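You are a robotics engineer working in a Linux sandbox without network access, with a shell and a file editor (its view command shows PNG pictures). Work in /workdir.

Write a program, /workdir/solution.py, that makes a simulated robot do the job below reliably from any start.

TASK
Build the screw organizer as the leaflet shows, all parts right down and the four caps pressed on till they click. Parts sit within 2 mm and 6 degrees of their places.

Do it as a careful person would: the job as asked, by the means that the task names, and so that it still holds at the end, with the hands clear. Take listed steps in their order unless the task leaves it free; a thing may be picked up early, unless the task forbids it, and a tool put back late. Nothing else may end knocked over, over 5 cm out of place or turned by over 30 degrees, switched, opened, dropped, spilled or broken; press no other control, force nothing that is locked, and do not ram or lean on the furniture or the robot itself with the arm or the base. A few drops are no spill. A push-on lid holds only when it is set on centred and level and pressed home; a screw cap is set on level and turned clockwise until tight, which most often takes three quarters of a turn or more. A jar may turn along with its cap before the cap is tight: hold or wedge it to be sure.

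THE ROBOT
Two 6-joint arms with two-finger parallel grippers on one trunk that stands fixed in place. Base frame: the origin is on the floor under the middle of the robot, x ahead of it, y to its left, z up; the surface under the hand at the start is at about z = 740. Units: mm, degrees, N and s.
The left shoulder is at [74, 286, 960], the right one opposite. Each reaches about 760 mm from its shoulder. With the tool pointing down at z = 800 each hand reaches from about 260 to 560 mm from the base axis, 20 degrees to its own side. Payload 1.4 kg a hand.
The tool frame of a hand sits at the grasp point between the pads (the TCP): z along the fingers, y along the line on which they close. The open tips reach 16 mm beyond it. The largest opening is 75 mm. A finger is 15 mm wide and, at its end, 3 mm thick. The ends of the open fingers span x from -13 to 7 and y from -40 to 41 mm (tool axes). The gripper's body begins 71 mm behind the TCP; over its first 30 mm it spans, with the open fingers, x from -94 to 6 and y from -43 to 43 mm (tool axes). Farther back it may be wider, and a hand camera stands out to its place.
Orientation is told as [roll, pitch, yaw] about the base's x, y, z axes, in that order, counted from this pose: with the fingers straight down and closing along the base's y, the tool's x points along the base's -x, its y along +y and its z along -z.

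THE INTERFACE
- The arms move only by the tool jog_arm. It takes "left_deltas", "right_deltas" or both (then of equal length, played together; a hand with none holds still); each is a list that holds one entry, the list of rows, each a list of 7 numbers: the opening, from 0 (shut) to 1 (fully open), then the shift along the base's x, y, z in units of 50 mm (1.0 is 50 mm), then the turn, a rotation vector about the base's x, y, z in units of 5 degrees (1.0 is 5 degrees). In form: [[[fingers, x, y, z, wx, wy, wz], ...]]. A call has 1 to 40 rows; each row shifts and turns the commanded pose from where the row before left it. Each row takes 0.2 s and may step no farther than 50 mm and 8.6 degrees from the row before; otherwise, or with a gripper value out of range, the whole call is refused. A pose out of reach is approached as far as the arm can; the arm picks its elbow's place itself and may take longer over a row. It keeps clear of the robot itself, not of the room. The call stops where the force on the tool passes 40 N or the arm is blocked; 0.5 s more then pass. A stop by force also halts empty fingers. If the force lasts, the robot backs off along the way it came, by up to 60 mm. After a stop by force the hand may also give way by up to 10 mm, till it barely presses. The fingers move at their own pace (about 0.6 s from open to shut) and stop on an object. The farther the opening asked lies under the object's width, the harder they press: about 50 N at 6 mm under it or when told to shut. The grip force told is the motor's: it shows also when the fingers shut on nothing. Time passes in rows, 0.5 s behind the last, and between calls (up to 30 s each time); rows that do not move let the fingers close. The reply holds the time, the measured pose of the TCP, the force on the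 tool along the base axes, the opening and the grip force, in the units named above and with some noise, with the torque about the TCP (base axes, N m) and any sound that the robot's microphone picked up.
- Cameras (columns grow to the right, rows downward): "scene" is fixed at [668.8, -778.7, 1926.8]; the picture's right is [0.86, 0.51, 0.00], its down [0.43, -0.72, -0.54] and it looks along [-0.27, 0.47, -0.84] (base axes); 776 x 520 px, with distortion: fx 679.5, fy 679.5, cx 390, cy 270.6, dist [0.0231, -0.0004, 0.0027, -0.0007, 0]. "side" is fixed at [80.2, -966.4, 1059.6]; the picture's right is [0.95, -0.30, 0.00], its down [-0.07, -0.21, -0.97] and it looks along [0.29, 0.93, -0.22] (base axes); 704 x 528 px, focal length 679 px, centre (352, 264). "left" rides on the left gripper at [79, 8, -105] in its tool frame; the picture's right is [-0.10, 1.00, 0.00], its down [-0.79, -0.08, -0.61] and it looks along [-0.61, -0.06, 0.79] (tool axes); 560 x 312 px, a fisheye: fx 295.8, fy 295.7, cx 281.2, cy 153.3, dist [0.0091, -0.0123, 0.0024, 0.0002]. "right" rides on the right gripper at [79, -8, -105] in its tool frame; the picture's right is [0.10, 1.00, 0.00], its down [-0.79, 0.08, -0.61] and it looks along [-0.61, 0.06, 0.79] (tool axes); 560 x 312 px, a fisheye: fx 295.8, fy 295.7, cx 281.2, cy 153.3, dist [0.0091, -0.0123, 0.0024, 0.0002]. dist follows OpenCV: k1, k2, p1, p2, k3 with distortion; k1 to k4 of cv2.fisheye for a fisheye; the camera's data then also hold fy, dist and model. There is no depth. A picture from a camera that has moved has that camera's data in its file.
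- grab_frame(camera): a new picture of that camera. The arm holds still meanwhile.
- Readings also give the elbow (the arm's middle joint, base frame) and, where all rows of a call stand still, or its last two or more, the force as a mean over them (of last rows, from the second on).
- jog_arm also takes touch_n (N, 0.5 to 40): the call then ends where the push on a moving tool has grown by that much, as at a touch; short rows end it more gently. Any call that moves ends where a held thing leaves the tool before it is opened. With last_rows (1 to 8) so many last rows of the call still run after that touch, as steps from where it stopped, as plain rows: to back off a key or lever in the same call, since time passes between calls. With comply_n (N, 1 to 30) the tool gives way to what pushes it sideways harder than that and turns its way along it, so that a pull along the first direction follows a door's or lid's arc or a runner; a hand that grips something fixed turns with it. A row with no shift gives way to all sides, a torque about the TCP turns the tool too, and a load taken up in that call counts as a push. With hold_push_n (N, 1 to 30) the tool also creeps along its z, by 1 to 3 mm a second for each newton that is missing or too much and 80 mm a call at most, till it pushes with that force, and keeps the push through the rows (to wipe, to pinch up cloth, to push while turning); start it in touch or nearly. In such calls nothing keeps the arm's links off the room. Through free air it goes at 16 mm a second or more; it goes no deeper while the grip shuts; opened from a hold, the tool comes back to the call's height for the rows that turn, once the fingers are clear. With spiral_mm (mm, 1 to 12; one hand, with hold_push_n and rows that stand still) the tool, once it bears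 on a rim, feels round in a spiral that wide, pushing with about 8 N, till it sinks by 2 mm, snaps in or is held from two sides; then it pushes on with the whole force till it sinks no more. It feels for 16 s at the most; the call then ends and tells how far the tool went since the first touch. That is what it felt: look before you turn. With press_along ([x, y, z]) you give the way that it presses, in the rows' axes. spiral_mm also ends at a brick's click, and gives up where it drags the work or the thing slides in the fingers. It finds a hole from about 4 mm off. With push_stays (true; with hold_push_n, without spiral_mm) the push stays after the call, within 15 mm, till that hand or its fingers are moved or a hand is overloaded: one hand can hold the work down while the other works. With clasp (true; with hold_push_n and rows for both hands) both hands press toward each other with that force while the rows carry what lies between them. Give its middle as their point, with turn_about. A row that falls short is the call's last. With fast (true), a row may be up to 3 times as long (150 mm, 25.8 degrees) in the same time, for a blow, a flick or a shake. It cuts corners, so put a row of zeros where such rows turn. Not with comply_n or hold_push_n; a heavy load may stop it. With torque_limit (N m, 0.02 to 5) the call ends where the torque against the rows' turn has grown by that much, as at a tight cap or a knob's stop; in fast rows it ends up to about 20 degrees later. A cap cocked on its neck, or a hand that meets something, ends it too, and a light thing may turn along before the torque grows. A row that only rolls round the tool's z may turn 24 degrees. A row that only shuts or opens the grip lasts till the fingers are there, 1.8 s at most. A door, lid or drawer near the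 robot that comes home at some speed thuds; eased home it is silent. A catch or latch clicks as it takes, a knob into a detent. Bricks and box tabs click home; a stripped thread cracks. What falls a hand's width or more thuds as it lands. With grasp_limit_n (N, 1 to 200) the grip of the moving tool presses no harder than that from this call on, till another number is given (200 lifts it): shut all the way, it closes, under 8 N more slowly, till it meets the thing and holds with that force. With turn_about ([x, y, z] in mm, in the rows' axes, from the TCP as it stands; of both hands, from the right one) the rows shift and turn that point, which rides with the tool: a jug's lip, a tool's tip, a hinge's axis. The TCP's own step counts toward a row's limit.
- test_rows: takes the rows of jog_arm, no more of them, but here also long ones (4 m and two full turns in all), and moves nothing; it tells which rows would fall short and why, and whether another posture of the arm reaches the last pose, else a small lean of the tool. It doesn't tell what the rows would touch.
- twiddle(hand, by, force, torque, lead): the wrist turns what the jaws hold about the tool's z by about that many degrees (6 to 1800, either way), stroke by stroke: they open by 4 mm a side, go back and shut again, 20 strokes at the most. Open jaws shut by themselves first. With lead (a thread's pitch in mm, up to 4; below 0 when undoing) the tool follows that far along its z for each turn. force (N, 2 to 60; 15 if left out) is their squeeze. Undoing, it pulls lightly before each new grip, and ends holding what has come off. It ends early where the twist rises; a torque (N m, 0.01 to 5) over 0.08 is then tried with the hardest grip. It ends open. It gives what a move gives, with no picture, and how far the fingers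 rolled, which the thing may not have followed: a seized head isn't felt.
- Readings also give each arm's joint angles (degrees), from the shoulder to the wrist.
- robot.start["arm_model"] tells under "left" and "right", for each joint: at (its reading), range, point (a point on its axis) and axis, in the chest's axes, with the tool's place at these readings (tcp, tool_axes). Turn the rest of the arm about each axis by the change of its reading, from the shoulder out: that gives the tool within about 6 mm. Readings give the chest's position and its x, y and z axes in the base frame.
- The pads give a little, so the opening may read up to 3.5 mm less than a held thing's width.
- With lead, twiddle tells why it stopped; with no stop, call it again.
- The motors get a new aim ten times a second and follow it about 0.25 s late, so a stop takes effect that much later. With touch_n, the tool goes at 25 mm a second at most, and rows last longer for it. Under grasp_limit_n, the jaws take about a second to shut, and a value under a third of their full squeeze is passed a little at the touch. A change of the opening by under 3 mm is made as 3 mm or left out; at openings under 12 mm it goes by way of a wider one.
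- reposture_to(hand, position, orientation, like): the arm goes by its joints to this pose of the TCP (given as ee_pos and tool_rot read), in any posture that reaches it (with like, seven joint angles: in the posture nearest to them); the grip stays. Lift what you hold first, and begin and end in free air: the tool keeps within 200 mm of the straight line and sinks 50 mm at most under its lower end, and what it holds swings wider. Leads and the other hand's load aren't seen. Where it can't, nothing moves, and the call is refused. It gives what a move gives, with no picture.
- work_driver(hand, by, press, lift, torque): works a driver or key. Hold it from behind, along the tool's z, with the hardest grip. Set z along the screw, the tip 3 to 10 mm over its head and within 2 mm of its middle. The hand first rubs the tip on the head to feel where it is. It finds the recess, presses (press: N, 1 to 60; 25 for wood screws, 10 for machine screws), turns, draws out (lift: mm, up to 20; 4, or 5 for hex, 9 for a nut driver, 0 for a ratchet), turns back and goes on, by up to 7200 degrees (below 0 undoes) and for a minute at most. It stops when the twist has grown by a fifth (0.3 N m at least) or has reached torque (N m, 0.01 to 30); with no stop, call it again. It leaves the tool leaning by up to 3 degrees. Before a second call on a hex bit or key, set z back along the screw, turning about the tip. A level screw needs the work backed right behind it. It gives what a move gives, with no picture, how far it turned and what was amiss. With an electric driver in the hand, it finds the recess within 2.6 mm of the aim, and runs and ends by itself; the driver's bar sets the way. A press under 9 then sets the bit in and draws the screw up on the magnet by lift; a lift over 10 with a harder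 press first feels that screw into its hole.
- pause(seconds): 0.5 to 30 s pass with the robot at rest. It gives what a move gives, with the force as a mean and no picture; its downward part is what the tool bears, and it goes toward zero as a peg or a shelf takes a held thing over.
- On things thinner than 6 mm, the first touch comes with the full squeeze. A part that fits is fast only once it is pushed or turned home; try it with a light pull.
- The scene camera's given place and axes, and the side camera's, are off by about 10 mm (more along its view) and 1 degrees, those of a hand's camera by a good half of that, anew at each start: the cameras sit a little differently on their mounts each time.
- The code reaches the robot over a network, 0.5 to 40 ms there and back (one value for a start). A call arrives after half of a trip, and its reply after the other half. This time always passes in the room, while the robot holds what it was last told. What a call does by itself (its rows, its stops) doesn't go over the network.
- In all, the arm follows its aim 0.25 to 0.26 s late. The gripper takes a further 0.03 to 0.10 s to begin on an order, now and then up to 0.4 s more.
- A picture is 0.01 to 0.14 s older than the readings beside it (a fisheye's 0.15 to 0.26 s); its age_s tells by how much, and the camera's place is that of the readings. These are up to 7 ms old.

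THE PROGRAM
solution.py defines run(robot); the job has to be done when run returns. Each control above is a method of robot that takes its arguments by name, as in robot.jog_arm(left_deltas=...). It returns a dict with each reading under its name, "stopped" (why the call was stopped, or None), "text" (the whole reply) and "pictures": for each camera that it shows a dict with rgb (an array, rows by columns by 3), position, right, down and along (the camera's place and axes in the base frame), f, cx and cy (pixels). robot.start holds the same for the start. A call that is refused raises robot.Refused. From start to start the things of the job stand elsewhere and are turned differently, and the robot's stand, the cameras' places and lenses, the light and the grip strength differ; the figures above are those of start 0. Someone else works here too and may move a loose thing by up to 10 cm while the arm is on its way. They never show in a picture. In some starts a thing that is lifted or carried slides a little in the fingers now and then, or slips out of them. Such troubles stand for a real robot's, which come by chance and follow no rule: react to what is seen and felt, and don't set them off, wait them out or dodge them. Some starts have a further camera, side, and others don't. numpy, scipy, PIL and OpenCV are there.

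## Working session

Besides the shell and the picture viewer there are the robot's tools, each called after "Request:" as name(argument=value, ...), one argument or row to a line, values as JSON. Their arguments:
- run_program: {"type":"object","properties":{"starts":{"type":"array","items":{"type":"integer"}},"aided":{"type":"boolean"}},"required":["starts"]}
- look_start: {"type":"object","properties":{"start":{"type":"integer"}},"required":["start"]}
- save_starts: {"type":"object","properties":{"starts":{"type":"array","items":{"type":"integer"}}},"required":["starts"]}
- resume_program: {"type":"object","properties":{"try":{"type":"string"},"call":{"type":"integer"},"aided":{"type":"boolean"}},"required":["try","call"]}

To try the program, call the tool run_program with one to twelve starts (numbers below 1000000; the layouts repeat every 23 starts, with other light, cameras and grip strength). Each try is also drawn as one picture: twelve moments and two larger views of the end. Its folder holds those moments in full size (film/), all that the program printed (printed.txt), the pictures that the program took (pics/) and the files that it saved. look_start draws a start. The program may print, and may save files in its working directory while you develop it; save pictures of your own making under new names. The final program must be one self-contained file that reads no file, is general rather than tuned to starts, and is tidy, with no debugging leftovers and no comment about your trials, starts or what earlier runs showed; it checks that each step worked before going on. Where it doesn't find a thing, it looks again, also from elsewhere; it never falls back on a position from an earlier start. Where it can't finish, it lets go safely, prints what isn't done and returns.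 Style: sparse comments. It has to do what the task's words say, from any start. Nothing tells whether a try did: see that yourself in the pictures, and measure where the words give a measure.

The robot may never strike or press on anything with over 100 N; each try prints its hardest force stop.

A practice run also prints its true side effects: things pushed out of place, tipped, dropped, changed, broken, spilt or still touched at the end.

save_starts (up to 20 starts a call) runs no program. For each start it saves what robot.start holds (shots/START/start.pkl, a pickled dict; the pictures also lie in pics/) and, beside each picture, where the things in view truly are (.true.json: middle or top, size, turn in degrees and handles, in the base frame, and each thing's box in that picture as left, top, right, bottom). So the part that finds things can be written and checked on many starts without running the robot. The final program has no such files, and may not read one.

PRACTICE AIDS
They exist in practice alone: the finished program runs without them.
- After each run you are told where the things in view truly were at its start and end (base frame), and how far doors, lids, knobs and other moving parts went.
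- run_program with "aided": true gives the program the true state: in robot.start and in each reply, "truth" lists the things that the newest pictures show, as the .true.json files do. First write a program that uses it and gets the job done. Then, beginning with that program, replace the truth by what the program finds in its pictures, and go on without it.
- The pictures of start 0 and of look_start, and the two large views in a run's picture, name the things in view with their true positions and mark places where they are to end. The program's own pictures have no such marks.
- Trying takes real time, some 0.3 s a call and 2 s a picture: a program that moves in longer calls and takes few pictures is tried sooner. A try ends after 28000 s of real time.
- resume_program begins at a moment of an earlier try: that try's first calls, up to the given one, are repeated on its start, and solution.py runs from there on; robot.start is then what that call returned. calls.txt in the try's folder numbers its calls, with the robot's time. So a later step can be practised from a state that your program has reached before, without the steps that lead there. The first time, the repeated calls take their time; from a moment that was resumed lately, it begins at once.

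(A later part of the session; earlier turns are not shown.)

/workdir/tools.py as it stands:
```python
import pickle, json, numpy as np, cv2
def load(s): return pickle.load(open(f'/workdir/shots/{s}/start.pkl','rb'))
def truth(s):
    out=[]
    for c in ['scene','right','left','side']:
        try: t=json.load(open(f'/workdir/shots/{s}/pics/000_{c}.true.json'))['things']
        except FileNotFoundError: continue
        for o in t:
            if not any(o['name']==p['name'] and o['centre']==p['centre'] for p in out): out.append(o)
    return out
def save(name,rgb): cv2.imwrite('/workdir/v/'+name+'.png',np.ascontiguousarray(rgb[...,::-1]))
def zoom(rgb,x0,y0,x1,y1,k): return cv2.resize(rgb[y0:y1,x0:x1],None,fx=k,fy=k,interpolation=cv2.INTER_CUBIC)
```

```bash
cd /workdir; python3 -c "
from tools import *
r=lambda n: cv2.imread('runs/004_start0/pics/'+n+'.png')[...,::-1]
g=lambda c:(255*(c/255.)**0.7).astype(np.uint8)
a=zoom(r('015_left'),290,0,540,100,6); b=zoom(r('010_left'),220,10,470,130,6); c=zoom(r('043_right'),120,0,370,80,6)
save('a',np.vstack([g(a),b]))
"; grep -c . runs/004_start0/calls.txt; cat runs/004_start0/pics/015_left.json; cat shots/1/pics/000_left.json shots/2/pics/000_left.json shots/3/pics/000_right.json shots/3/pics/000_side.json;python3 -c "
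from tools import *
for s in range(0,40,3): print({c:(p['rgb'].shape[:2],round(p['f']),p.get('model')) for c,p in load(s)['pictures'].items()})"
```

```text
42
{"position": [241.3, 141.2, 932.3], "right": [-0.209, 0.9779, 0.0013], "down": [0.7618, 0.1619, 0.6274], "along": [0.6132, 0.1321, -0.7787], "f": 295.8, "cx": 281.2, "cy": 153.3, "fy": 295.7, "dist": [0.0091, -0.0123, 0.0024, 0.0002], "model": "fisheye", "age_s": 0.183}{"position": [221.3, 151.1, 1128.8], "right": [0.1119, 0.9936, -0.0164], "down": [0.7877, -0.0786, 0.611], "along": [0.6059, -0.0813, -0.7914], "f": 295.8, "cx": 281.2, "cy": 153.3, "fy": 295.7, "dist": [0.0091, -0.0123, 0.0024, 0.0002], "model": "fisheye", "age_s": 0.211}{"position": [255.9, 220.4, 1069.7], "right": [0.0999, 0.995, -0.0047], "down": [0.7848, -0.0758, 0.6151], "along": [0.6117, -0.0652, -0.7885], "f": 295.8, "cx": 281.2, "cy": 153.3, "fy": 295.7, "dist": [0.0091, -0.0123, 0.0024, 0.0002], "model": "fisheye", "age_s": 0.176}{"position": [228.0, -145.8, 1072.5], "right": [-0.1066, 0.9943, -0.0], "down": [0.7698, 0.0826, 0.6329], "along": [0.6293, 0.0675, -0.7742], "f": 295.8, "cx": 281.2, "cy": 153.3, "fy": 295.7, "dist": [0.0091, -0.0123, 0.0024, 0.0002], "model": "fisheye", "age_s": 0.222}{"position": [41.7, 766.4, 1108.4], "right": [-0.9183, -0.396, 0.0], "down": [-0.1067, 0.2474, -0.963], "along": [0.3814, -0.8843, -0.2694], "f": 632.3, "cx": 352.0, "cy": 264.0, "age_s": 0.064}{'scene': ((520, 776), 680, 'radial'), 'right': ((312, 560), 296, 'fisheye'), 'left': ((312, 560), 296, 'fisheye'), 'side': ((528, 704), 679, None)}
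{'scene': ((520, 776), 518, 'radial'), 'right': ((312, 560), 296, 'fisheye'), 'left': ((312, 560), 296, 'fisheye'), 'side': ((528, 704), 632, None)}
{'scene': ((520, 776), 584, 'radial'), 'right': ((312, 560), 296, 'fisheye'), 'left': ((312, 560), 296, 'fisheye'), 'side': ((528, 704), 725, None)}
{'scene': ((520, 776), 715, 'radial'), 'right': ((312, 560), 296, 'fisheye'), 'left': ((312, 560), 296, 'fisheye'), 'side': ((528, 704), 616, None)}
{'scene': ((520, 776), 485, 'radial'), 'right': ((312, 560), 296, 'fisheye'), 'left': ((312, 560), 296, 'fisheye'), 'side': ((528, 704), 725, None)}
{'scene': ((520, 776), 626, 'radial'), 'right': ((312, 560), 296, 'fisheye'), 'left': ((312, 560), 296, 'fisheye'), 'side': ((528, 704), 725, None)}
{'scene': ((520, 776), 584, 'radial'), 'right': ((312, 560), 296, 'fisheye'), 'left': ((312, 560), 296, 'fisheye'), 'side': ((528, 704), 725, None)}
{'scene': ((520, 776), 626, 'radial'), 'right': ((312, 560), 296, 'fisheye'), 'left': ((312, 560), 296, 'fisheye'), 'side': ((528, 704), 725, None)}
{'scene': ((520, 776), 605, 'radial'), 'right': ((312, 560), 296, 'fisheye'), 'left': ((312, 560), 296, 'fisheye'), 'side': ((528, 704), 725, None)}
{'scene': ((520, 776), 715, 'radial'), 'right': ((312, 560), 296, 'fisheye'), 'left': ((312, 560), 296, 'fisheye'), 'side': ((528, 704), 634, None)}
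{'scene': ((520, 776), 715, 'radial'), 'right': ((312, 560), 296, 'fisheye'), 'left': ((312, 560), 296, 'fisheye'), 'side': ((528, 704), 579, None)}
{'scene': ((520, 776), 527, 'radial'), 'right': ((312, 560), 296, 'fisheye'), 'left': ((312, 560), 296, 'fisheye'), 'side': ((528, 704), 666, None)}
{'scene': ((520, 776), 715, 'radial'), 'right': ((312, 560), 296, 'fisheye'), 'left': ((312, 560), 296, 'fisheye'), 'side': ((528, 704), 692, None)}
{'scene': ((520, 776), 715, 'radial'), 'right': ((312, 560), 296, 'fisheye'), 'left': ((312, 560), 296, 'fisheye'), 'side': ((528, 704), 612, None)}
```

View /workdir/v/a.png

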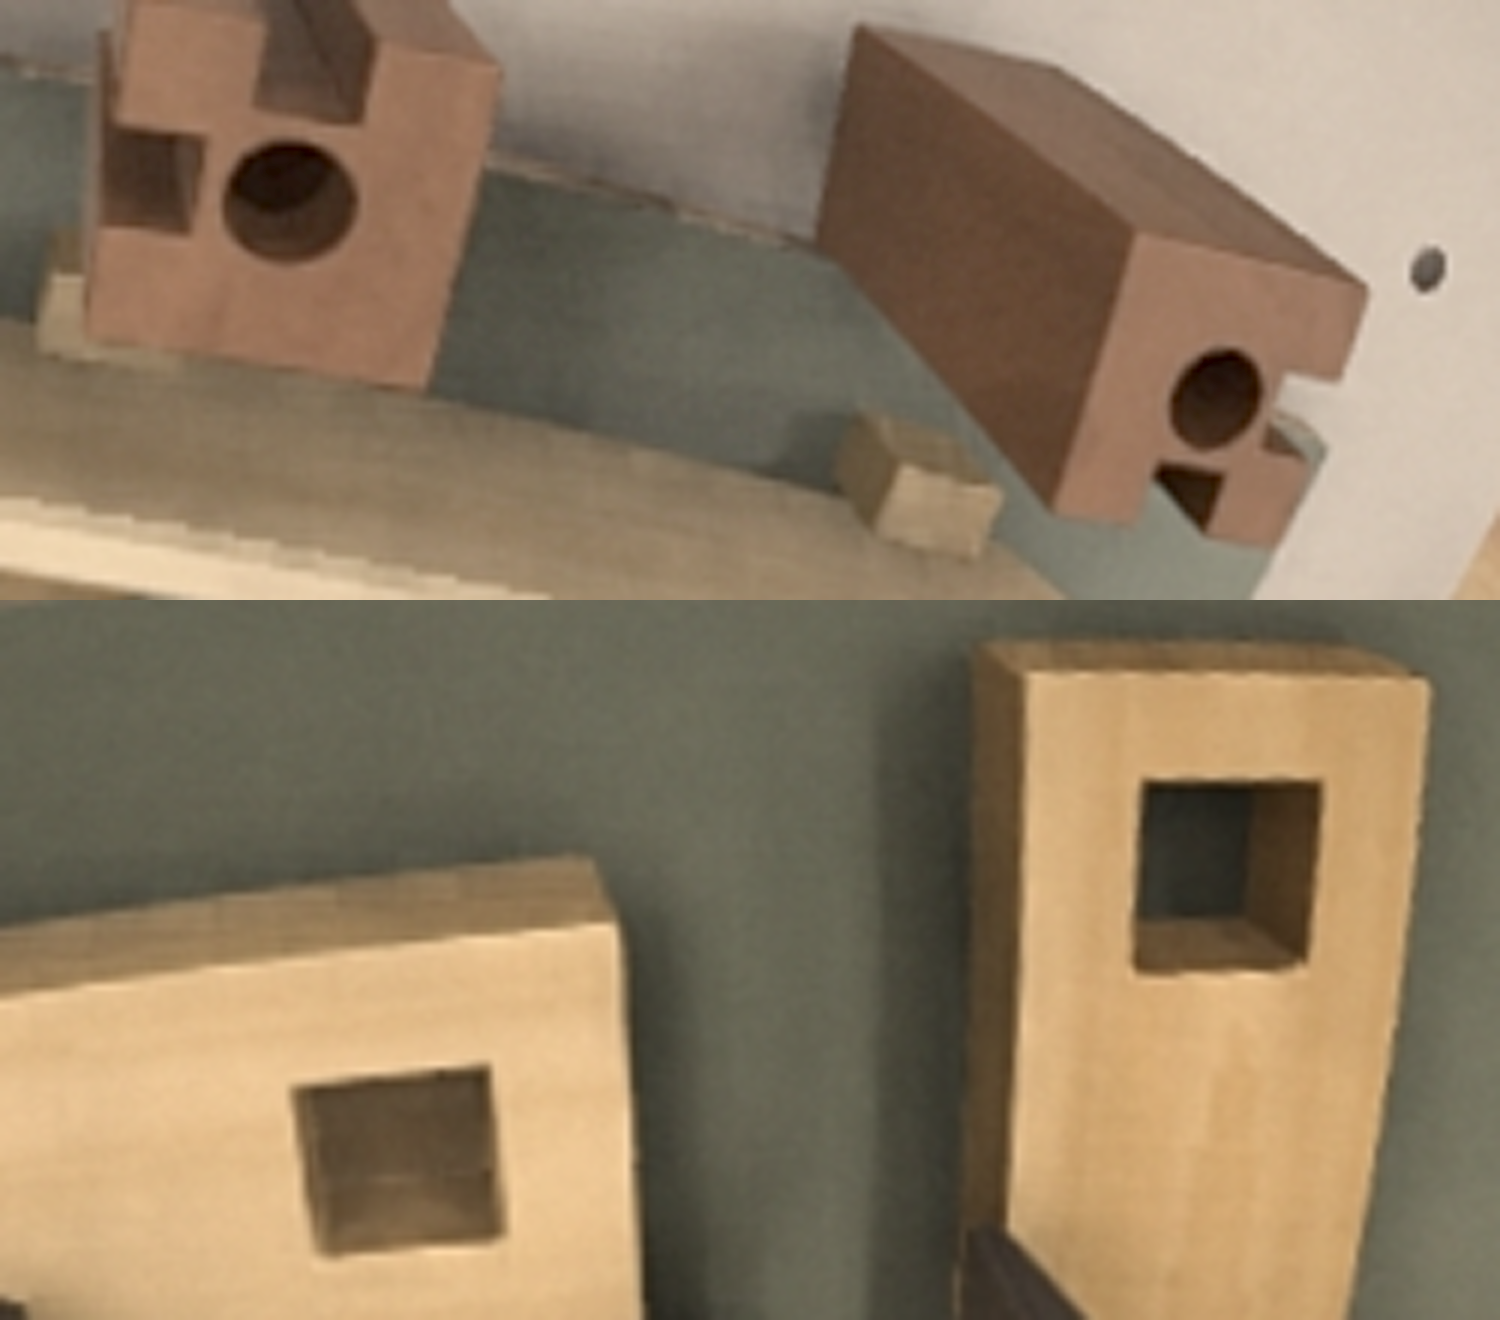

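```bash
mkdir -p /workdir/src; cd /workdir
cat > src/a_geom.py <<'E'
"""Builds the screw organizer: posts, dividers, walls and caps, in the leaflet's order."""
import itertools

import cv2
import numpy as np
from scipy.spatial import ConvexHull
from scipy.spatial.transform import Rotation

cv2.setNumThreads(1)

DEG = np.pi / 180
X, Y, Z = np.eye(3)


# ---------------------------------------------------------------- poses

def norm(v, **kw):
    return np.linalg.norm(v, axis=-1, **kw)


def unit(v):
    return v / (norm(v, keepdims=True) + 1e-12)


def pose(p=(0, 0, 0), w=(0, 0, 0)):
    """4x4 pose(s) from position(s) and rotation vector(s)."""
    p, w = np.broadcast_arrays(np.asarray(p, float), np.asarray(w, float))
    T = np.zeros(p.shape[:-1] + (4, 4))
    T[..., :3, :3] = Rotation.from_rotvec(np.array(w).reshape(-1, 3)).as_matrix().reshape(p.shape + (3,))
    T[..., :3, 3] = p
    T[..., 3, 3] = 1
    return T


def turn(axis, degrees):
    return pose(w=np.multiply.outer(np.asarray(degrees) * DEG, axis))


def frame(x, y, z, p):
    T = np.eye(4)
    T[:3] = np.column_stack([x, y, z, p])
    T[:3, :3] = Rotation.from_matrix(T[:3, :3]).as_matrix()
    return T


def inv(T):
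    out = np.zeros_like(T)
    out[..., :3, :3] = np.swapaxes(T[..., :3, :3], -1, -2)
    out[..., :3, 3] = -np.einsum('...ij,...j->...i', out[..., :3, :3], T[..., :3, 3])
    out[..., 3, 3] = 1
    return out


def move(T, points):
    return points @ np.swapaxes(T[..., :3, :3], -1, -2) + (T[:3, 3] if T.ndim == 2 else T[..., None, :3, 3])


def gap(A, B):
    """Shift and rotation vector that take pose B to pose A, in the outer axes."""
    R = A[..., :3, :3] @ np.swapaxes(B[..., :3, :3], -1, -2)
    w = Rotation.from_matrix(R.reshape(-1, 3, 3)).as_rotvec().reshape(R.shape[:-1])
    return np.concatenate([A[..., :3, 3] - B[..., :3, 3], w], -1)


def nudge(T, d):
    """The inverse of gap: T shifted by d[:3] and turned about its own origin by d[3:]."""
    d = np.asarray(d, float)
    out = pose(w=d[..., 3:]) @ T
    out[..., :3, 3] = T[..., :3, 3] + d[..., :3]
    return out


def apart(A, B):
    d = gap(A, B)
    return norm(d[..., :3]), norm(d[..., 3:]) / DEG


def spread(mm, degrees):
    return np.diag(np.r_[np.broadcast_to(mm, 3), np.broadcast_to(degrees, 3) * DEG] ** 2)


# ---------------------------------------------------------------- solids

TABLE, MAT, PINE, CHERRY, WALNUT, BLACK, UNKNOWN = range(7)


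class Piece:
    """A convex piece of a solid; a cut one is taken out of the others."""

    def __init__(self, corners, material, cut=False, round_side=False):
        self.corners = np.array(corners, float)
        self.material, self.cut = material, cut
        hull = ConvexHull(self.corners)
        _, first, face = np.unique(np.round(hull.equations, 4) + 0.0, axis=0, return_index=True, return_inverse=True)
        face = face.ravel()
        self.normals, self.offsets = hull.equations[first, :3], -hull.equations[first, 3]
        self.lines = sorted({tuple(sorted(np.delete(hull.simplices[i], k))) for i in range(len(face)) for k in range(3)
                             if face[hull.neighbors[i, k]] != face[i]})
        self.round_side = round_side

    def holds(self, points):
        return (points @ self.normals.T < self.offsets).all(-1)

    def span(self, origin, rays):
        """Where the rays enter and leave the piece, and through which faces."""
        rate = self.normals.astype(np.float32) @ rays.T
        rate[rate == 0] = 1e-12
        t = (self.offsets - self.normals @ origin).astype(np.float32)[:, None] / rate
        near, far = np.where(rate < 0, t, -np.inf), np.where(rate > 0, t, np.inf)
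        return near.max(0), far.min(0), near, far


def box(xs, ys, zs, material, cut=False):
    return Piece(list(itertools.product(xs, ys, zs)), material, cut)


def rod(x, y, radius, zs, material, cut=False):
    n = 32 if radius > 8 else 16
    radius /= 1 - (np.pi / n) ** 2 / 3
    ring = [(x + radius * np.cos(a), y + radius * np.sin(a)) for a in np.arange(n) * 2 * np.pi / n]
    return Piece([(*c, z) for c in ring for z in zs], material, cut, True)


def around(centre, half):
    return centre - half, centre + half


class Solid:
    STEP = 1.0

    def __init__(self, *pieces):
        self.adds = [p for p in pieces if not p.cut]
        self.cuts = [p for p in pieces if p.cut]
        corners = np.vstack([p.corners for p in self.adds])
        self.low, self.high = corners.min(0), corners.max(0)
        self.centre, self.radius = (self.low + self.high) / 2, norm(self.high - self.low) / 2
        self.corners = corners
        self._edges = None

    def holds(self, points):
        inside = np.any([p.holds(points) for p in self.adds], 0)
        for p in self.cuts:
            inside &= ~p.holds(points)
        return inside

    @property
    def edges(self):
        """Points on the true edges: position, direction, rank for thinning, and whether on a round side."""
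        if self._edges is None:
            points, ways, soft = [], [], []
            for piece in self.adds + self.cuts:
                for a, b in piece.corners[np.array(piece.lines)]:
                    n = max(1, int(round(norm(b - a) / self.STEP)))
                    points.append(a + np.outer((np.arange(n) + 0.5) / n, b - a))
                    ways.append(np.tile(unit(b - a), (n, 1)))
                    soft.append(np.full(n, piece.round_side and abs(unit(b - a)[2]) > 0.9))
            points, ways, soft = np.vstack(points), np.vstack(ways), np.concatenate(soft)
            u = unit(np.cross(ways, np.where(abs(ways[:, 2:]) > 0.9, X, Z)))
            v = np.cross(ways, u)
            count = sum(self.holds(points + 0.2 * (np.cos(a) * u + np.sin(a) * v)).astype(int)
                        for a in (np.arange(8) + 0.5) * np.pi / 4)
            keep = (count % 4 != 0) | soft
            rank = np.arange(len(points)) * 0.6180339887 % 1
            self._edges = points[keep], ways[keep], rank[keep], soft[keep]
        return self._edges

    def cast(self, origin, rays):
        """Depth of the first hit of each ray, its material, its normal and whether it lies in a recess."""
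        n = len(rays)
        depth, material = np.full(n, np.inf, np.float32), np.zeros(n, int)
        normal, recess = np.zeros((n, 3), np.float32), np.zeros(n, bool)
        cuts = None
        for piece in self.adds:
            t, end, near, _ = piece.span(origin, rays)
            i = np.flatnonzero((t < end) & (t > 0) & (t < depth))
            if not len(i):
                continue
            t, end, face, deep = t[i], end[i], piece.normals[near[:, i].argmax(0)], np.zeros(len(i), bool)
            if cuts is None:
                cuts = [p.span(origin, rays) for p in self.cuts]
            for p, (t0, t1, _, far) in zip(self.cuts, cuts):
                k = np.flatnonzero((t0[i] <= t + 0.01) & (t < t1[i]))
                t[k], face[k], deep[k] = t1[i[k]], -p.normals[far[:, i[k]].argmin(0)], True
            ok = (t < end - 0.01) & (t < depth[i])
            i = i[ok]
            depth[i], material[i], normal[i], recess[i] = t[ok], piece.material, face[ok], deep[ok]
        return depth, material, normal, recess


class Body:
    def __init__(self, solid, T=np.eye(4)):
        self.solid, self.T = solid, T


class Hits:
    """What a bundle of rays from one point meets first among some bodies and the table."""

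    def __init__(self, bodies, origin, rays):
        n = len(rays)
        self.depth = np.where(rays[:, 2] < -1e-3, (TABLE_Z - origin[2]) / np.minimum(rays[:, 2], -1e-3), 1e5)
        spot = origin[:2] + rays[:, :2] * self.depth[:, None]
        self.material = np.where(((spot > TABLE_TOP[0]) & (spot < TABLE_TOP[1])).all(1), TABLE, UNKNOWN)
        self.normal = np.tile(Z, (n, 1))
        self.recess, self.body = np.zeros(n, bool), np.full(n, -1)
        for k, body in enumerate(bodies):
            to = move(body.T, body.solid.centre) - origin
            excess = to @ to - body.solid.radius ** 2
            i = np.flatnonzero(rays @ to > np.sqrt(excess)) if excess > 0 else np.arange(n)
            if not len(i):
                continue
            R = body.T[:3, :3]
            depth, material, normal, recess = body.solid.cast((origin - body.T[:3, 3]) @ R, (rays[i] @ R).astype(np.float32))
            ok = depth < self.depth[i]
            i = i[ok]
            self.depth[i], self.material[i], self.recess[i], self.body[i] = depth[ok], material[ok], recess[ok], k
            self.normal[i] = normal[ok] @ R.T


# ---------------------------------------------------------------- cameras

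class View:
    """A picture with its lens; T is the camera's pose in the kit's frame."""

    def __init__(self, picture):
        self.rgb = np.ascontiguousarray(picture['rgb'][..., :3])
        self.size = np.array(self.rgb.shape[1::-1])
        self.f = np.array([picture['f'], picture.get('fy', picture['f'])], float)
        self.c = np.array([picture['cx'], picture['cy']], float)
        self.fisheye = picture.get('model') == 'fisheye'
        self.k = np.r_[np.asarray(picture.get('dist', []), float), np.zeros(5)][:5]
        self.told = frame(picture['right'], picture['down'], picture['along'], picture['position'])
        self.T = self.told

    def _bend(self, xy):
        r2 = (xy ** 2).sum(-1, keepdims=True)
        k = self.k
        if self.fisheye:
            return xy * (1 + r2 * (k[0] + r2 * (k[1] + r2 * (k[2] + r2 * k[3]))))
        r2 = np.minimum(r2, 2.0)
        return xy * (1 + r2 * (k[0] + r2 * (k[1] + r2 * k[4])) + 2 * (xy @ k[[3, 2]])[..., None]) + r2 * k[[3, 2]]

    def project(self, points, T=None):
        p = move(inv(self.T if T is None else T), points)
        if self.fisheye:
            r = norm(p[..., :2], keepdims=True) + 1e-9
            xy = p[..., :2] / r * np.minimum(np.arctan2(r, p[..., 2:]), 1.5)
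        else:
            xy = p[..., :2] / np.maximum(p[..., 2:], 1e-3)
        return self._bend(xy) * self.f + self.c

    def rays(self, pixels):
        goal = (pixels - self.c) / self.f
        xy = goal.copy()
        for _ in range(4):
            xy += goal - self._bend(xy)
        if self.fisheye:
            r = norm(xy, keepdims=True) + 1e-9
            d = np.concatenate([xy / r * np.sin(r), np.cos(r)], -1)
        else:
            d = unit(np.concatenate([xy, np.ones_like(xy[..., :1])], -1))
        return d @ self.T[:3, :3].T

    def on_level(self, pixels, z):
        d = self.rays(np.asarray(pixels, float))
        return self.eye + d * ((z - self.eye[2]) / np.minimum(d[..., 2], -1e-3))[..., None]

    def shows(self, pixels, margin=2):
        return ((pixels >= margin) & (pixels <= self.size - 1 - margin)).all(-1)

    @property
    def eye(self):
        return self.T[:3, 3]


def sample(image, pixels):
    pixels = np.asarray(pixels, np.float32)
    flat = pixels.reshape(-1, 2)
    flat = np.vstack([flat, np.zeros((-len(flat) % 256 or 256, 2), np.float32)]).reshape(-1, 256, 2)
    out = cv2.remap(image, flat, None, cv2.INTER_LINEAR, borderMode=cv2.BORDER_REPLICATE)
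    return out.reshape((-1,) + image.shape[2:])[:pixels.size // 2].reshape(pixels.shape[:-1] + image.shape[2:])
E
cat > t_rect.py <<'E'
exec(open('src/a_geom.py').read())
from tools import *
def kitc(s):
    t=truth(s); w=[o['centre'] for o in t if 'wall' in o['name'] or 'divider' in o['name']]
    return np.round(np.mean(w,0)[:2]/5)*5
# manual PnP on start-0 pictures using true panel corners
d=load(0); v=View(d['pictures']['side']); c=kitc(0); print(c)
v.T=pose([-c[0],-c[1],0])@v.told
from scipy.optimize import least_squares
z=lambda x,y:(220+(x+.5)/3-.5,230+(y+.5)/3-.5)
P=[((305-395,-430-65.5+120,801),z(668,634)),((311-395,-430-65.5+120,801),z(686,630)),((305-395,-430-65.5+120,749),z(666,806)),((305-395,-430+65.5+120,801),z(499,460)),
((485-395,-430-95.5+120,805),z(1295,570)),((479-395,-430-95.5+120,749),z(1265,752)),((479-395,-430+95.5+120,805),z(912,359)),((479-395,190+93.5+120,806),z(396,55)),((305-395,190+63.5+120,806),z(139,83))]
p3=np.array([p[0] for p in P],float);p2=np.array([p[1] for p in P])
r=least_squares(lambda x:(v.project(p3,nudge(v.T,x))-p2).ravel(),np.zeros(6));print(r.x,r.fun.round(1));v.T=nudge(v.T,r.x)
def tri(top,bot,zb):
    b=v.on_level(z(*bot),zb); d=v.rays(np.array(z(*top))); t=norm(b[:2]-v.eye[:2])/norm(d[:2]); return b.round(1),(v.eye+d*t).round(1)
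for n,a,b,zb in [('base',(387,423),(390,462),749),('capholder',(401,510),(403,534),749),('postholder',(198,251),(199,277),749),('rail',(625,765),(627,803),749),('stop',(311,392),(312,407),749),('mat',(1373,752),(1372,778),740)]: print(n,tri(a,b,zb))
for n,a,zz in [('base',(245,259),767),('base',(785,373),767),('hole',(413,400),767),('hole',(730,361),767),('hole',(287,264),767),('groove',(524,382),767),('groove',(624,371),767),('groove',(384,259),767),('caph',(376,481),761),('rail',(606,737),765),('rail',(651,761),765),('rail',(475,575),765),('rail',(1181,656),765),('stop',(255,321),757),('stop',(504,433),757),('stop',(690,410),757),('mat',(1373,752),749)]: print(n,v.on_level(z(*a),zz).round(1))
E
python3 t_rect.py
```

```text
[ 395. -120.]
[ 2.25794160e+00  1.01753936e+01  4.08989019e-01  1.32036187e-02
  8.64517182e-03 -7.23723601e-03] [ 0.2 -0.   0.9  0.2 -0.2  0.6 -0.6 -0.6  0.4 -0.3 -0.7  0.3 -0.4 -0.5
  0.   0.1  0.5  0.3]
base (array([ -86.6, -115.3,  749. ]), array([ -87.5, -115. ,  765.3]))
capholder (array([-102.7, -181.2,  749. ]), array([-103.3, -181. ,  758.3]))
postholder (array([-104.3,  152.2,  749. ]), array([-104.4,  152.2,  762.9]))
rail (array([ -99. , -369.9,  749. ]), array([ -99.6, -369.6,  760.6]))
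stop (array([-99.4, -46.6, 749. ]), array([-99.7, -46.6, 755.7]))
mat (array([ 115.4, -414.4,  740. ]), array([ 115.1, -414.2,  748.2]))
base [-88.2 116.7 767. ]
base [  84. -121.  767.]
hole [-71.3 -98.6 767. ]
hole [  69.4 -100.   767. ]
hole [-70.7 101.2 767. ]
groove [-21.7 -94.3 767. ]
groove [ 22.3 -96.2 767. ]
groove [-23.1  92.7 767. ]
caph [-105.7 -158.7  761. ]
rail [-101.8 -361.4  765. ]
rail [ -95.3 -377.   765. ]
rail [-101.1 -253.1  765. ]
rail [  79.1 -374.7  765. ]
stop [-100.    49.8  757. ]
stop [ -40.5 -120.6  757. ]
stop [  40.  -122.6  757. ]
mat [ 114.  -415.3  749. ]
```

```bash
cd /workdir; cat > src/c_edges.py <<'E'


# ---------------------------------------------------------------- fitting models to picture edges

ALBEDO = np.array([[180, 176, 170], [84, 96, 86], [200, 176, 128], [165, 95, 58], [128, 86, 66], [45, 45, 46], [110, 105, 100]], float)


def shade(hits):
    up = hits.normal[:, 2]
    light = np.where(up > 0, 0.68 + 0.32 * up, 0.68 + 0.25 * up) * np.where(hits.recess, 0.62, 1)
    return ALBEDO[hits.material] * light[:, None]


class Outline:
    """The visible edges of some bodies in one view, each point with the picture's edges found across it."""

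    def __init__(self, view, bodies, others, pivot, reach, spacing=4.0):
        points, ways, ranks, owner, soft = [], [], [], [], []
        for k, body in enumerate(bodies):
            p, w, r, s = body.solid.edges
            near = max(norm(move(body.T, body.solid.centre) - view.eye) - body.solid.radius, 60)
            i = r < view.f[0] * Solid.STEP / near / spacing * 1.3
            points.append(move(body.T, p[i])), ways.append(w[i] @ body.T[:3, :3].T), ranks.append(r[i])
            owner.append(np.full(i.sum(), k)), soft.append(s[i])
        P, ways, owner, soft = np.vstack(points), np.vstack(ways), np.concatenate(owner), np.concatenate(soft)
        u = view.project(P)
        along = view.project(P + ways * 0.1) - u
        keep = view.shows(u, 4) & (np.concatenate(ranks) < norm(along) * 10 * Solid.STEP / spacing)
        P, u, along, owner, soft = P[keep], u[keep], unit(along[keep]), owner[keep], soft[keep]
        n = along[:, ::-1] * [1, -1]
        m = len(P)
        hits = Hits(list(bodies) + list(others) + view.blockers, view.eye, view.rays(np.vstack([u - 0.4 * n, u + 0.4 * n])))
        colour, material = shade(hits).reshape(2, m, 3), hits.material.reshape(2, m)
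        depth, body, normal = hits.depth.reshape(2, m), hits.body.reshape(2, m), hits.normal.reshape(2, m, 3)
        range_ = norm(P - view.eye)
        slack = 0.5 + 5 * range_ / view.f[0]
        own = (abs(depth - range_) < slack) & (body == owner)
        keep = own.any(0) & (depth > range_ - slack).all(0) & (material != BLACK).all(0)
        keep &= ~(soft & own.all(0)) & ~(own.all(0) & ((normal[0] * normal[1]).sum(1) > 0.9) & (colour[0] == colour[1]).all(1))
        self.points, self.pixels, self.normals, self.owner = P[keep], u[keep], n[keep], owner[keep]
        self.material, self.contrast = material[:, keep], (colour[1] - colour[0])[keep]
        slope = np.stack([((view.project(self.points + 0.1 * a) - self.pixels) * self.normals).sum(1) * 10 for a in (X, Y, Z)], 1)
        self.J = np.hstack([slope, np.cross(self.points - pivot, slope)])
        self._search(view, reach)

    def _search(self, view, reach):
        s = np.arange(-reach - 2, reach + 2.01, 0.5)
        u, n = self.pixels[:, None], self.normals[:, None]
        line = u + s[:, None] * n
        profile = sum(sample(view.smooth, line + k * n[..., ::-1] * [1, -1]) for k in (-1.2, 0, 1.2)) / 3
        step = profile[:, 3:] - profile[:, :-3]
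        s = (s[3:] + s[:-3]) / 2
        size = norm(self.contrast)
        sure = (size > 25) & (self.material != UNKNOWN).all(0)
        signed = np.einsum('nsc,nc->ns', step, unit(self.contrast).astype(np.float32))
        r = np.where(sure[:, None], signed, norm(step))
        peak = (r[:, 1:-1] > r[:, :-2]) & (r[:, 1:-1] >= r[:, 2:]) & view.shows(line[:, 2:-3], 2)
        strength = np.where(peak, r[:, 1:-1], 0)
        best = np.argsort(-strength, 1)[:, :2 + int(reach) // 5]
        rows = np.arange(len(r))[:, None]
        a, b, c = r[rows, best], r[rows, best + 1], r[rows, best + 2]
        self.offset = s[best + 1] + np.clip(0.25 * (a - c) / np.minimum(a - 2 * b + c, -1e-6), -0.5, 0.5)
        strength = strength[rows, best]
        self.weight = np.clip((strength - 5) / (6 + 0.2 * size[:, None]), 0, 1) * np.where(sure, 1, 0.5)[:, None]
        self.weight *= np.sqrt(np.maximum(strength, 0) / np.maximum(strength[:, :1], 1))
        self.sure = sure
        if view.odds is not None:
            spot = u + self.offset[..., None] * n
            for side, k in enumerate((-2.2, 2.2)):
                odds = view.odds_at(spot + k * n, self.material[side][:, None])
                self.weight *= 0.25 + 0.75 * odds

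    def match(self, d, sigma):
        """For a model shift d: each point's nearest picture edge and how far it is trusted."""
        w = self.weight * np.exp(-0.5 * ((self.offset - (self.J @ d)[:, None]) / sigma) ** 2)
        total = w.sum(1)
        return (w * self.offset).sum(1) / (total + 1e-9), total / (total + 0.12)

    def support(self, ds, sigma):
        shift = (self.J @ ds.T).astype(np.float32)
        best = np.zeros_like(shift)
        for o, w in zip(self.offset.T.astype(np.float32), self.weight.T.astype(np.float32)):
            np.maximum(best, w[:, None] * np.maximum(1 - ((shift - o[:, None]) / (2 * sigma)) ** 2, 0), out=best)
        return best.sum(0)


def settle(outlines, prior, cov, sigmas, d):
    """Robust least squares for one pose change; returns it with the information from the edges."""
    pull = np.linalg.inv(cov)
    for sigma in sigmas:
        H, g = np.zeros((6, 6)), np.zeros(6)
        for o in outlines:
            target, w = o.match(d, sigma)
            w = w / (sigma ** 2 * max(1, len(w) / 150))
            H += o.J.T @ (o.J * w[:, None])
            g += o.J.T @ (w * target)
        d = np.linalg.solve(H + pull, g + pull @ prior)
    return d, H


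def fit(T, cov, outline, stages, start=None):
    """Refines a pose with prior (T, cov). outline(T, reach) gives the edges; each stage is a reach in pixels."""
    prior, T = T, (T if start is None else start)
    for reach in stages:
        outlines = outline(T, reach)
        to = gap(prior, T)
        sigmas = np.r_[np.geomspace(max(reach / 2.5, 0.8), max(reach / 12, 0.6), 7), [max(reach / 12, 0.6)] * 2]
        d, H = settle(outlines, to, cov, sigmas, np.zeros(6))
        T = nudge(T, d)
    found = [o.match(d, 0.8)[1][o.sure] for o in outlines]
    return T, H, float(np.concatenate(found + [np.zeros(5)]).mean())
E
cat > kitpar.py <<'E'
PAR=dict(mx=115,my=415,mz=749,bx=87,by=117,bz=765,hx=70,hy=100,hh=7.5,hd=11,gx=22.3,gw=3.5,gl=96,gd=4,
 sx=100,sxl=48,sy=129,syl=40,sz=756,sgap=0.5,phx=103,phw=15,phz=761,phh=7.6,chx=103,chw=12,chz=761,chr=4.4,hold=168,rx=99,ry=55,rw=6,rz=761,rgap=3.7,ry2=55,
 lwl=93.5,swl=63.5,wt=3,wh=57,ldl=95.5,cdl=65.5,ldh=56,cdh=52,nx=32.3,nw=3.5,nd=26,cnx=22.3,cnw=3.5,cnd=26,rack=310)
def build(q):
    g=type('G',(),q); B=[]
    B.append(Body(Solid(box((-g.mx,g.mx),(-g.my,g.my),(740,g.mz),MAT))))
    B.append(Body(Solid(box((-g.bx,g.bx),(-g.by,g.by),(g.mz,g.bz),PINE),
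      *[box(around(a*g.hx,g.hh),around(b*g.hy,g.hh),(g.bz-g.hd,g.bz),PINE,True) for a in(1,-1) for b in (1,-1)],
      *[box(around(a*g.gx,g.gw),(-g.gl,g.gl),(g.bz-g.gd,g.bz),PINE,True) for a in (1,-1)])))
    for a in (1,-1):
        B.append(Body(Solid(box((a*(g.bx+g.sgap),a*g.sx),(-g.sxl,g.sxl),(g.mz,g.sz),PINE))))
        B.append(Body(Solid(box((-g.syl,g.syl),(a*(g.by+g.sgap),a*g.sy),(g.mz,g.sz),PINE))))
    xs=(-87,-29,29,87)
    B.append(Body(Solid(box((-g.phx,g.phx),around(g.hold,g.phw),(g.mz,g.phz),PINE),*[box(around(x,g.phh),around(g.hold,g.phh),(g.mz,g.phz),PINE,True) for x in xs])))
    B.append(Body(Solid(box((-g.chx,g.chx),around(-g.hold,g.chw),(g.mz,g.chz),PINE),*[rod(x,-g.hold,g.chr,(g.mz,g.chz),PINE,True) for x in xs])))
    for r,ry in ((g.rack,g.ry2),(-g.rack,g.ry)):
        for a in (1,-1):
            B.append(Body(Solid(box((-g.rx,g.rx),around(r+a*ry,g.rw),(g.mz,g.rz),PINE),*[box(around(x,g.rgap),around(r+a*ry,g.rw),(g.mz,g.rz),PINE,True) for x in xs])))
    for x in xs:
        l=g.lwl if x>0 else g.swl
        B.append(Body(Solid(box(around(x,g.wt),around(g.rack,l),(g.mz,g.mz+g.wh),PINE))))
        if x>0: B.append(Body(Solid(box(around(x,g.wt),around(-g.rack,g.ldl),(g.mz,g.mz+g.ldh),CHERRY),*[box(around(x,g.wt),around(-g.rack+a*g.nx,g.nw),(g.mz+g.ldh-g.nd,g.mz+g.ldh),CHERRY,True) for a in (1,-1)])))
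        else: B.append(Body(Solid(box(around(x,g.wt),around(-g.rack,g.cdl),(g.mz,g.mz+g.cdh),CHERRY),*[box(around(x,g.wt),around(-g.rack+a*g.cnx,g.cnw),(g.mz,g.mz+g.cnd),CHERRY,True) for a in (1,-1)])))
    return B
E
cat > dev0.py <<'E'
import time,glob
from tools import *
for f in ['src/a_geom.py','src/c_edges.py','kitpar.py']: exec(open(f).read())
TABLE_Z=740.;TABLE_TOP=np.array([[-190,-900],[400,440]])
def kitc(s):
    t=truth(s); w=[o['centre'] for o in t if 'wall' in o['name'] or 'divider' in o['name']]
    return np.round(np.mean(w,0)[:2]/5)*5
def mk(p,c):
    v=View(p); v.T=pose([-c[0],-c[1],0])@v.told; v.blockers=[]; v.odds=None
    im=v.rgb.astype(np.float32); v.smooth=cv2.GaussianBlur(im,(0,0),0.6)*(120/np.median(im.mean(2)[im.mean(2)>60])); return v
def camfit(v,B,stages,cov=spread(15,3)):
    def outl(T,reach):
        v.T=T; o=Outline(v,B,[],v.eye,reach,3+reach/5); o.J=-o.J; return [o]
    v.T,H,q=fit(v.T,cov,outl,stages); return q
def overlay(v,B,k=2,others=[]):
    o=Outline(v,B,others,v.eye,2,1.5); im=cv2.resize(v.rgb,None,fx=k,fy=k,interpolation=cv2.INTER_CUBIC)
    t,w=o.match(np.zeros(6),0.8)
    for u,ww in zip(o.pixels,w):
        cv2.circle(im,tuple(np.round(((u+.5)*k-.5)*16).astype(int)),8,(0,255,0) if ww>.5 else (255,0,255),-1,cv2.LINE_AA,4)
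    return im
def rp(f):
    p=json.load(open(f[:-4]+'.json')); p['rgb']=cv2.imread(f)[...,::-1].copy(); return p
E
cat > t1.py <<'E'
exec(open('dev0.py').read())
B=build(PAR); ims=[]
for n in ['003_left','010_left','019_left','033_right','038_right','043_right']:
    v=mk(rp('runs/004_start0/pics/'+n+'.png'),(395,-120)); T0=v.T; t=time.time(); q=camfit(v,B,[30,20,10,5,3]); print(n,q,time.time()-t,(gap(v.T,T0)*[1,1,1,57,57,57]).round(1))
    ims.append(overlay(v,B,1.5))
save('a',np.vstack([np.hstack(ims[i:i+2]) for i in (0,2,4)]))
E
python3 t1.py
```

```text
003_left 0.2556237546565442 0.11707401275634766 [-15.2  -6.5  -9.    0.3  -5.4   1.1]
010_left 0.4250802922204744 0.09238958358764648 [ -4.1  -0.2 -14.8  -2.6  -0.4  -0.4]
019_left 0.4075335329564802 0.07626676559448242 [-15.5  -9.6  -9.7  -3.9  -3.2   1.2]
033_right 0.5726410372800068 0.08127093315124512 [-8.  -4.5  2.3 -0.9 -2.9 -3.1]
038_right 0.41688992587116536 0.07078027725219727 [-16.8   4.6   3.8  -0.7  -2.2  -7.9]
043_right 0.5253122347870978 0.06102299690246582 [-4.2 -2.7  1.8 -1.7 -1.3  1.6]
```

View /workdir/v/a.png

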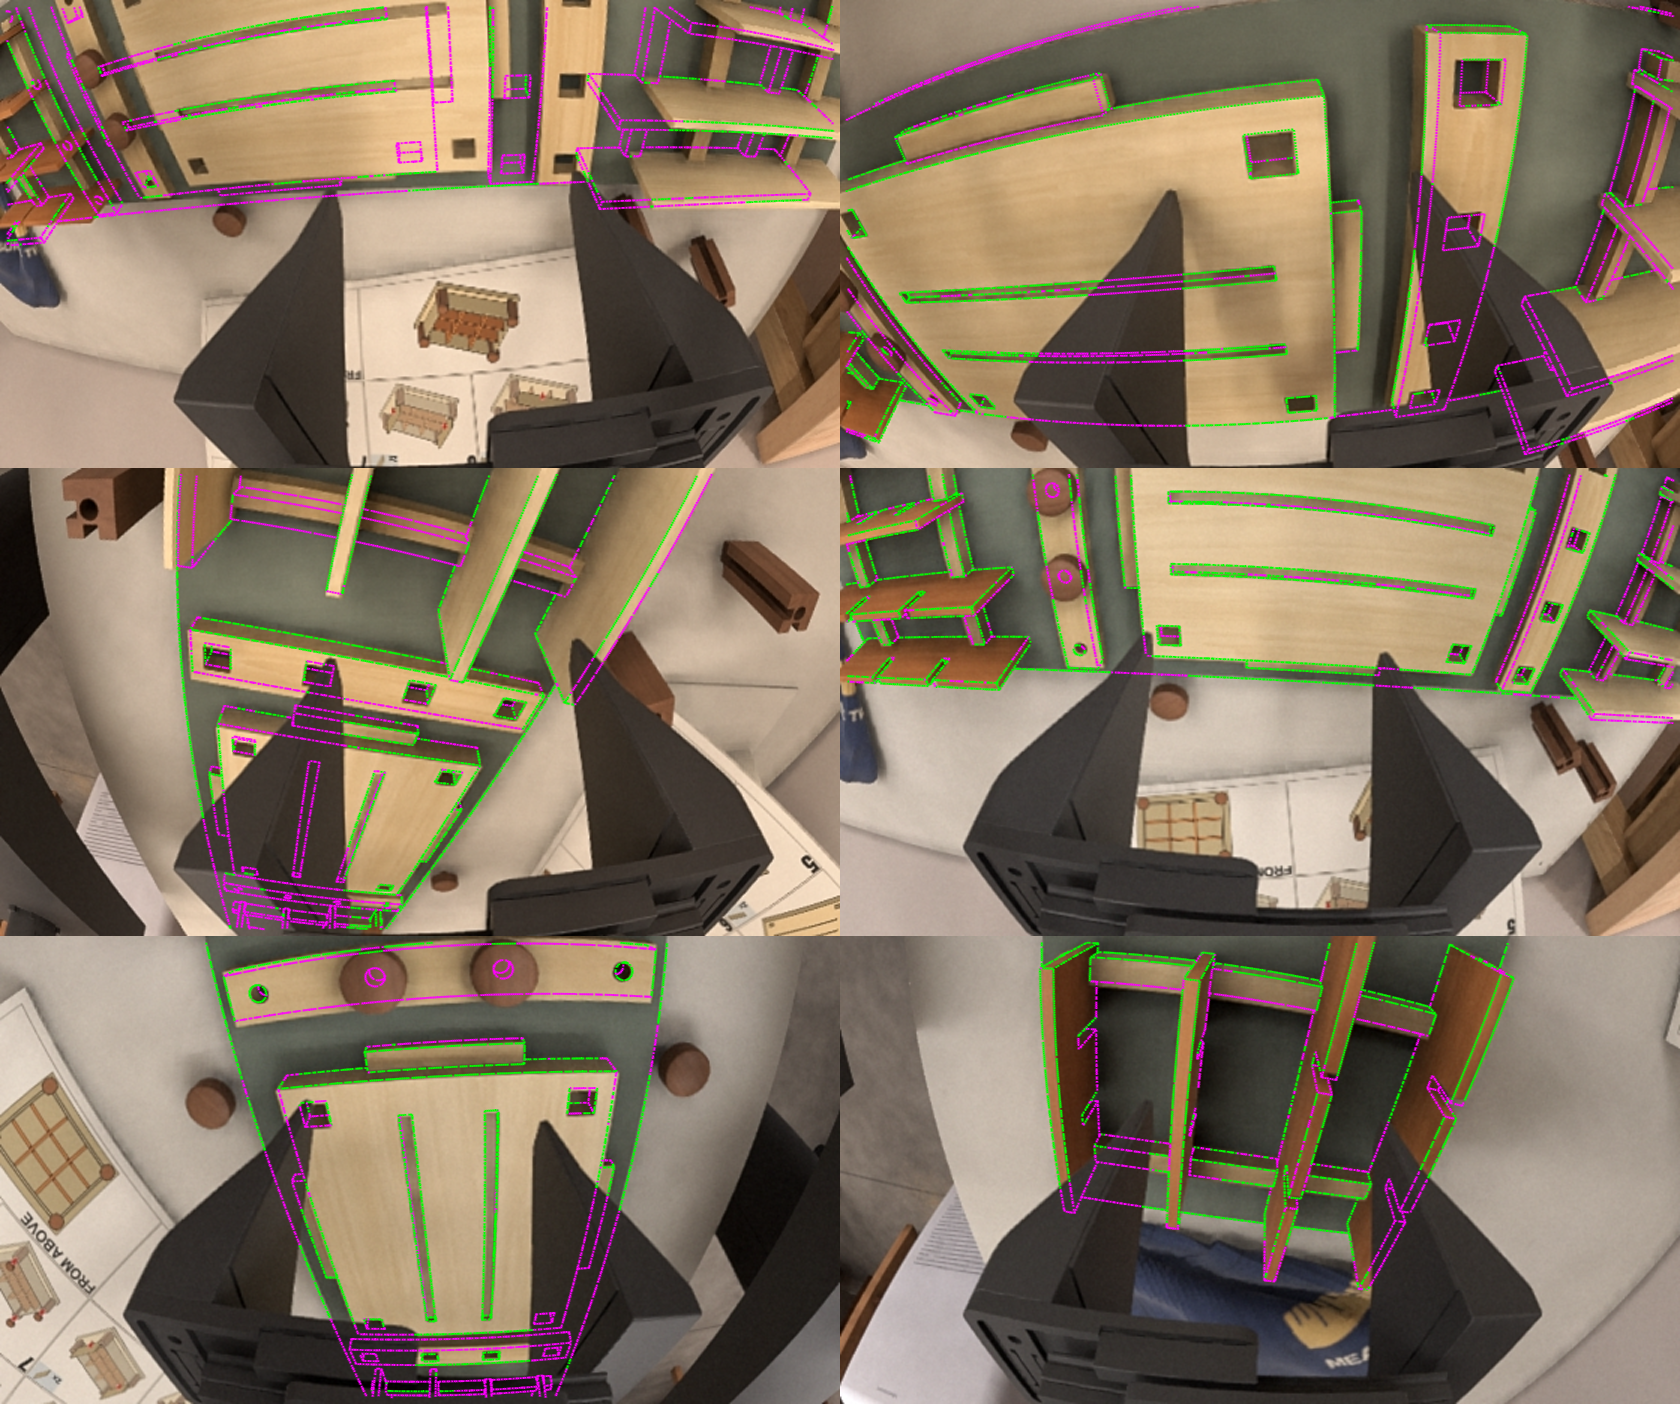

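```bash
cd /workdir; cat > t2.py <<'E'
exec(open('dev0.py').read())
B=build(PAR); rng=np.random.default_rng(0)
def multi(v):
    T0=v.T; o=Outline(v,B,[],v.eye,45,9); o.J=-o.J
    cov=spread(10,3) if v.fisheye else spread(10,1)
    ds=rng.normal(size=(2500,6))*np.sqrt(np.diag(cov)); sc=o.support(ds,4)
    c=[settle([o],np.zeros(6),cov,[6,5,4,3,3,2,2],ds[i])[0] for i in np.argsort(-sc)[:14]]
    d=c[np.argmax(o.support(np.array(c),2))]
    v.T=nudge(T0,d); return camfit(v,B,[12,6,3,2])
res=[]
items=[(s,c,load(s)['pictures'][c],kitc(s)) for s in range(40) for c in ('scene','side','left','right')]
items+=[(100,f[-13:-4],rp(f),(395,-120)) for f in sorted(glob.glob('runs/004_start0/pics/0*_left.png'))[1:]+sorted(glob.glob('runs/004_start0/pics/0*_right.png'))[1:]]
for s,c,p,k in items:
    v=mk(p,k); T0=v.T
    try: q=multi(v)
    except Exception as e: q=0
    res.append((s,c,p,k,v.T,q,gap(v.T,T0)))
pickle.dump(res,open('fits.pkl','wb'))
for cam in ('scene','side','left','right'):
    r=[x for x in res if cam in x[1]]
    print(cam,np.round([x[5] for x in r],2))
    g=np.array([x[6] for x in r if x[5]>.42])*[1,1,1,57.3,57.3,57.3]; print(len(g),g.mean(0).round(1),g.std(0).round(1),abs(g).max(0).round(1))
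E
time python3 t2.py
```

```text
scene [0.58 0.56 0.58 0.56 0.65 0.63 0.63 0.62 0.59 0.59 0.62 0.6  0.7  0.43
 0.63 0.61 0.57 0.56 0.58 0.67 0.63 0.66 0.65 0.6  0.61 0.53 0.52 0.52
 0.53 0.58 0.62 0.5  0.62 0.63 0.61 0.59 0.58 0.65 0.59 0.59]
40 [ 2.7 -0.5 -1.2  0.1  0.1 -0.1] [ 6.8  7.5 11.   0.6  0.5  0.5] [20.2 18.5 25.7  1.2  1.5  1.2]
side [0.62 0.63 0.51 0.53 0.65 0.58 0.63 0.53 0.55 0.45 0.63 0.49 0.52 0.62
 0.51 0.53 0.5  0.51 0.57 0.45 0.64 0.61 0.56 0.59 0.51 0.56 0.6  0.5
 0.57 0.66 0.63 0.54 0.51 0.58 0.65 0.59 0.6  0.48 0.51 0.6 ]
40 [0.2 0.3 3.5 0.1 0.1 0. ] [3.7 5.9 4.7 0.3 0.3 0.3] [ 7.8 11.4 12.8  0.7  0.8  0.6]
left [0.55 0.5  0.53 0.5  0.48 0.51 0.53 0.47 0.45 0.52 0.51 0.55 0.52 0.53
 0.55 0.5  0.45 0.54 0.52 0.49 0.46 0.46 0.46 0.6  0.48 0.56 0.45 0.52
 0.5  0.51 0.52 0.45 0.56 0.46 0.53 0.47 0.55 0.57 0.49 0.45 0.56 0.56
 0.51 0.43 0.32 0.39 0.39 0.41 0.57]
45 [-0.2 -0.7  3.8 -0.6 -0.1 -0.1] [6.7 6.6 6.9 1.9 2.5 1.9] [13.1 16.4 18.8  4.9  5.3  5.1]
right [0.59 0.49 0.49 0.54 0.49 0.53 0.55 0.5  0.54 0.54 0.45 0.44 0.39 0.46
 0.54 0.47 0.41 0.56 0.49 0.49 0.45 0.52 0.45 0.62 0.45 0.49 0.5  0.52
 0.5  0.57 0.47 0.48 0.53 0.5  0.49 0.42 0.48 0.5  0.44 0.46 0.57 0.59
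 0.42 0.63 0.53 0.61]
43 [-1.7  4.4  1.9 -0.8 -0.8 -0.9] [5.6 6.5 6.  1.4 2.  2.4] [14.2 20.4 15.1  2.9  3.4  9. ]
real	0m22.783s
user	0m39.752s
sys	0m0.927s
```

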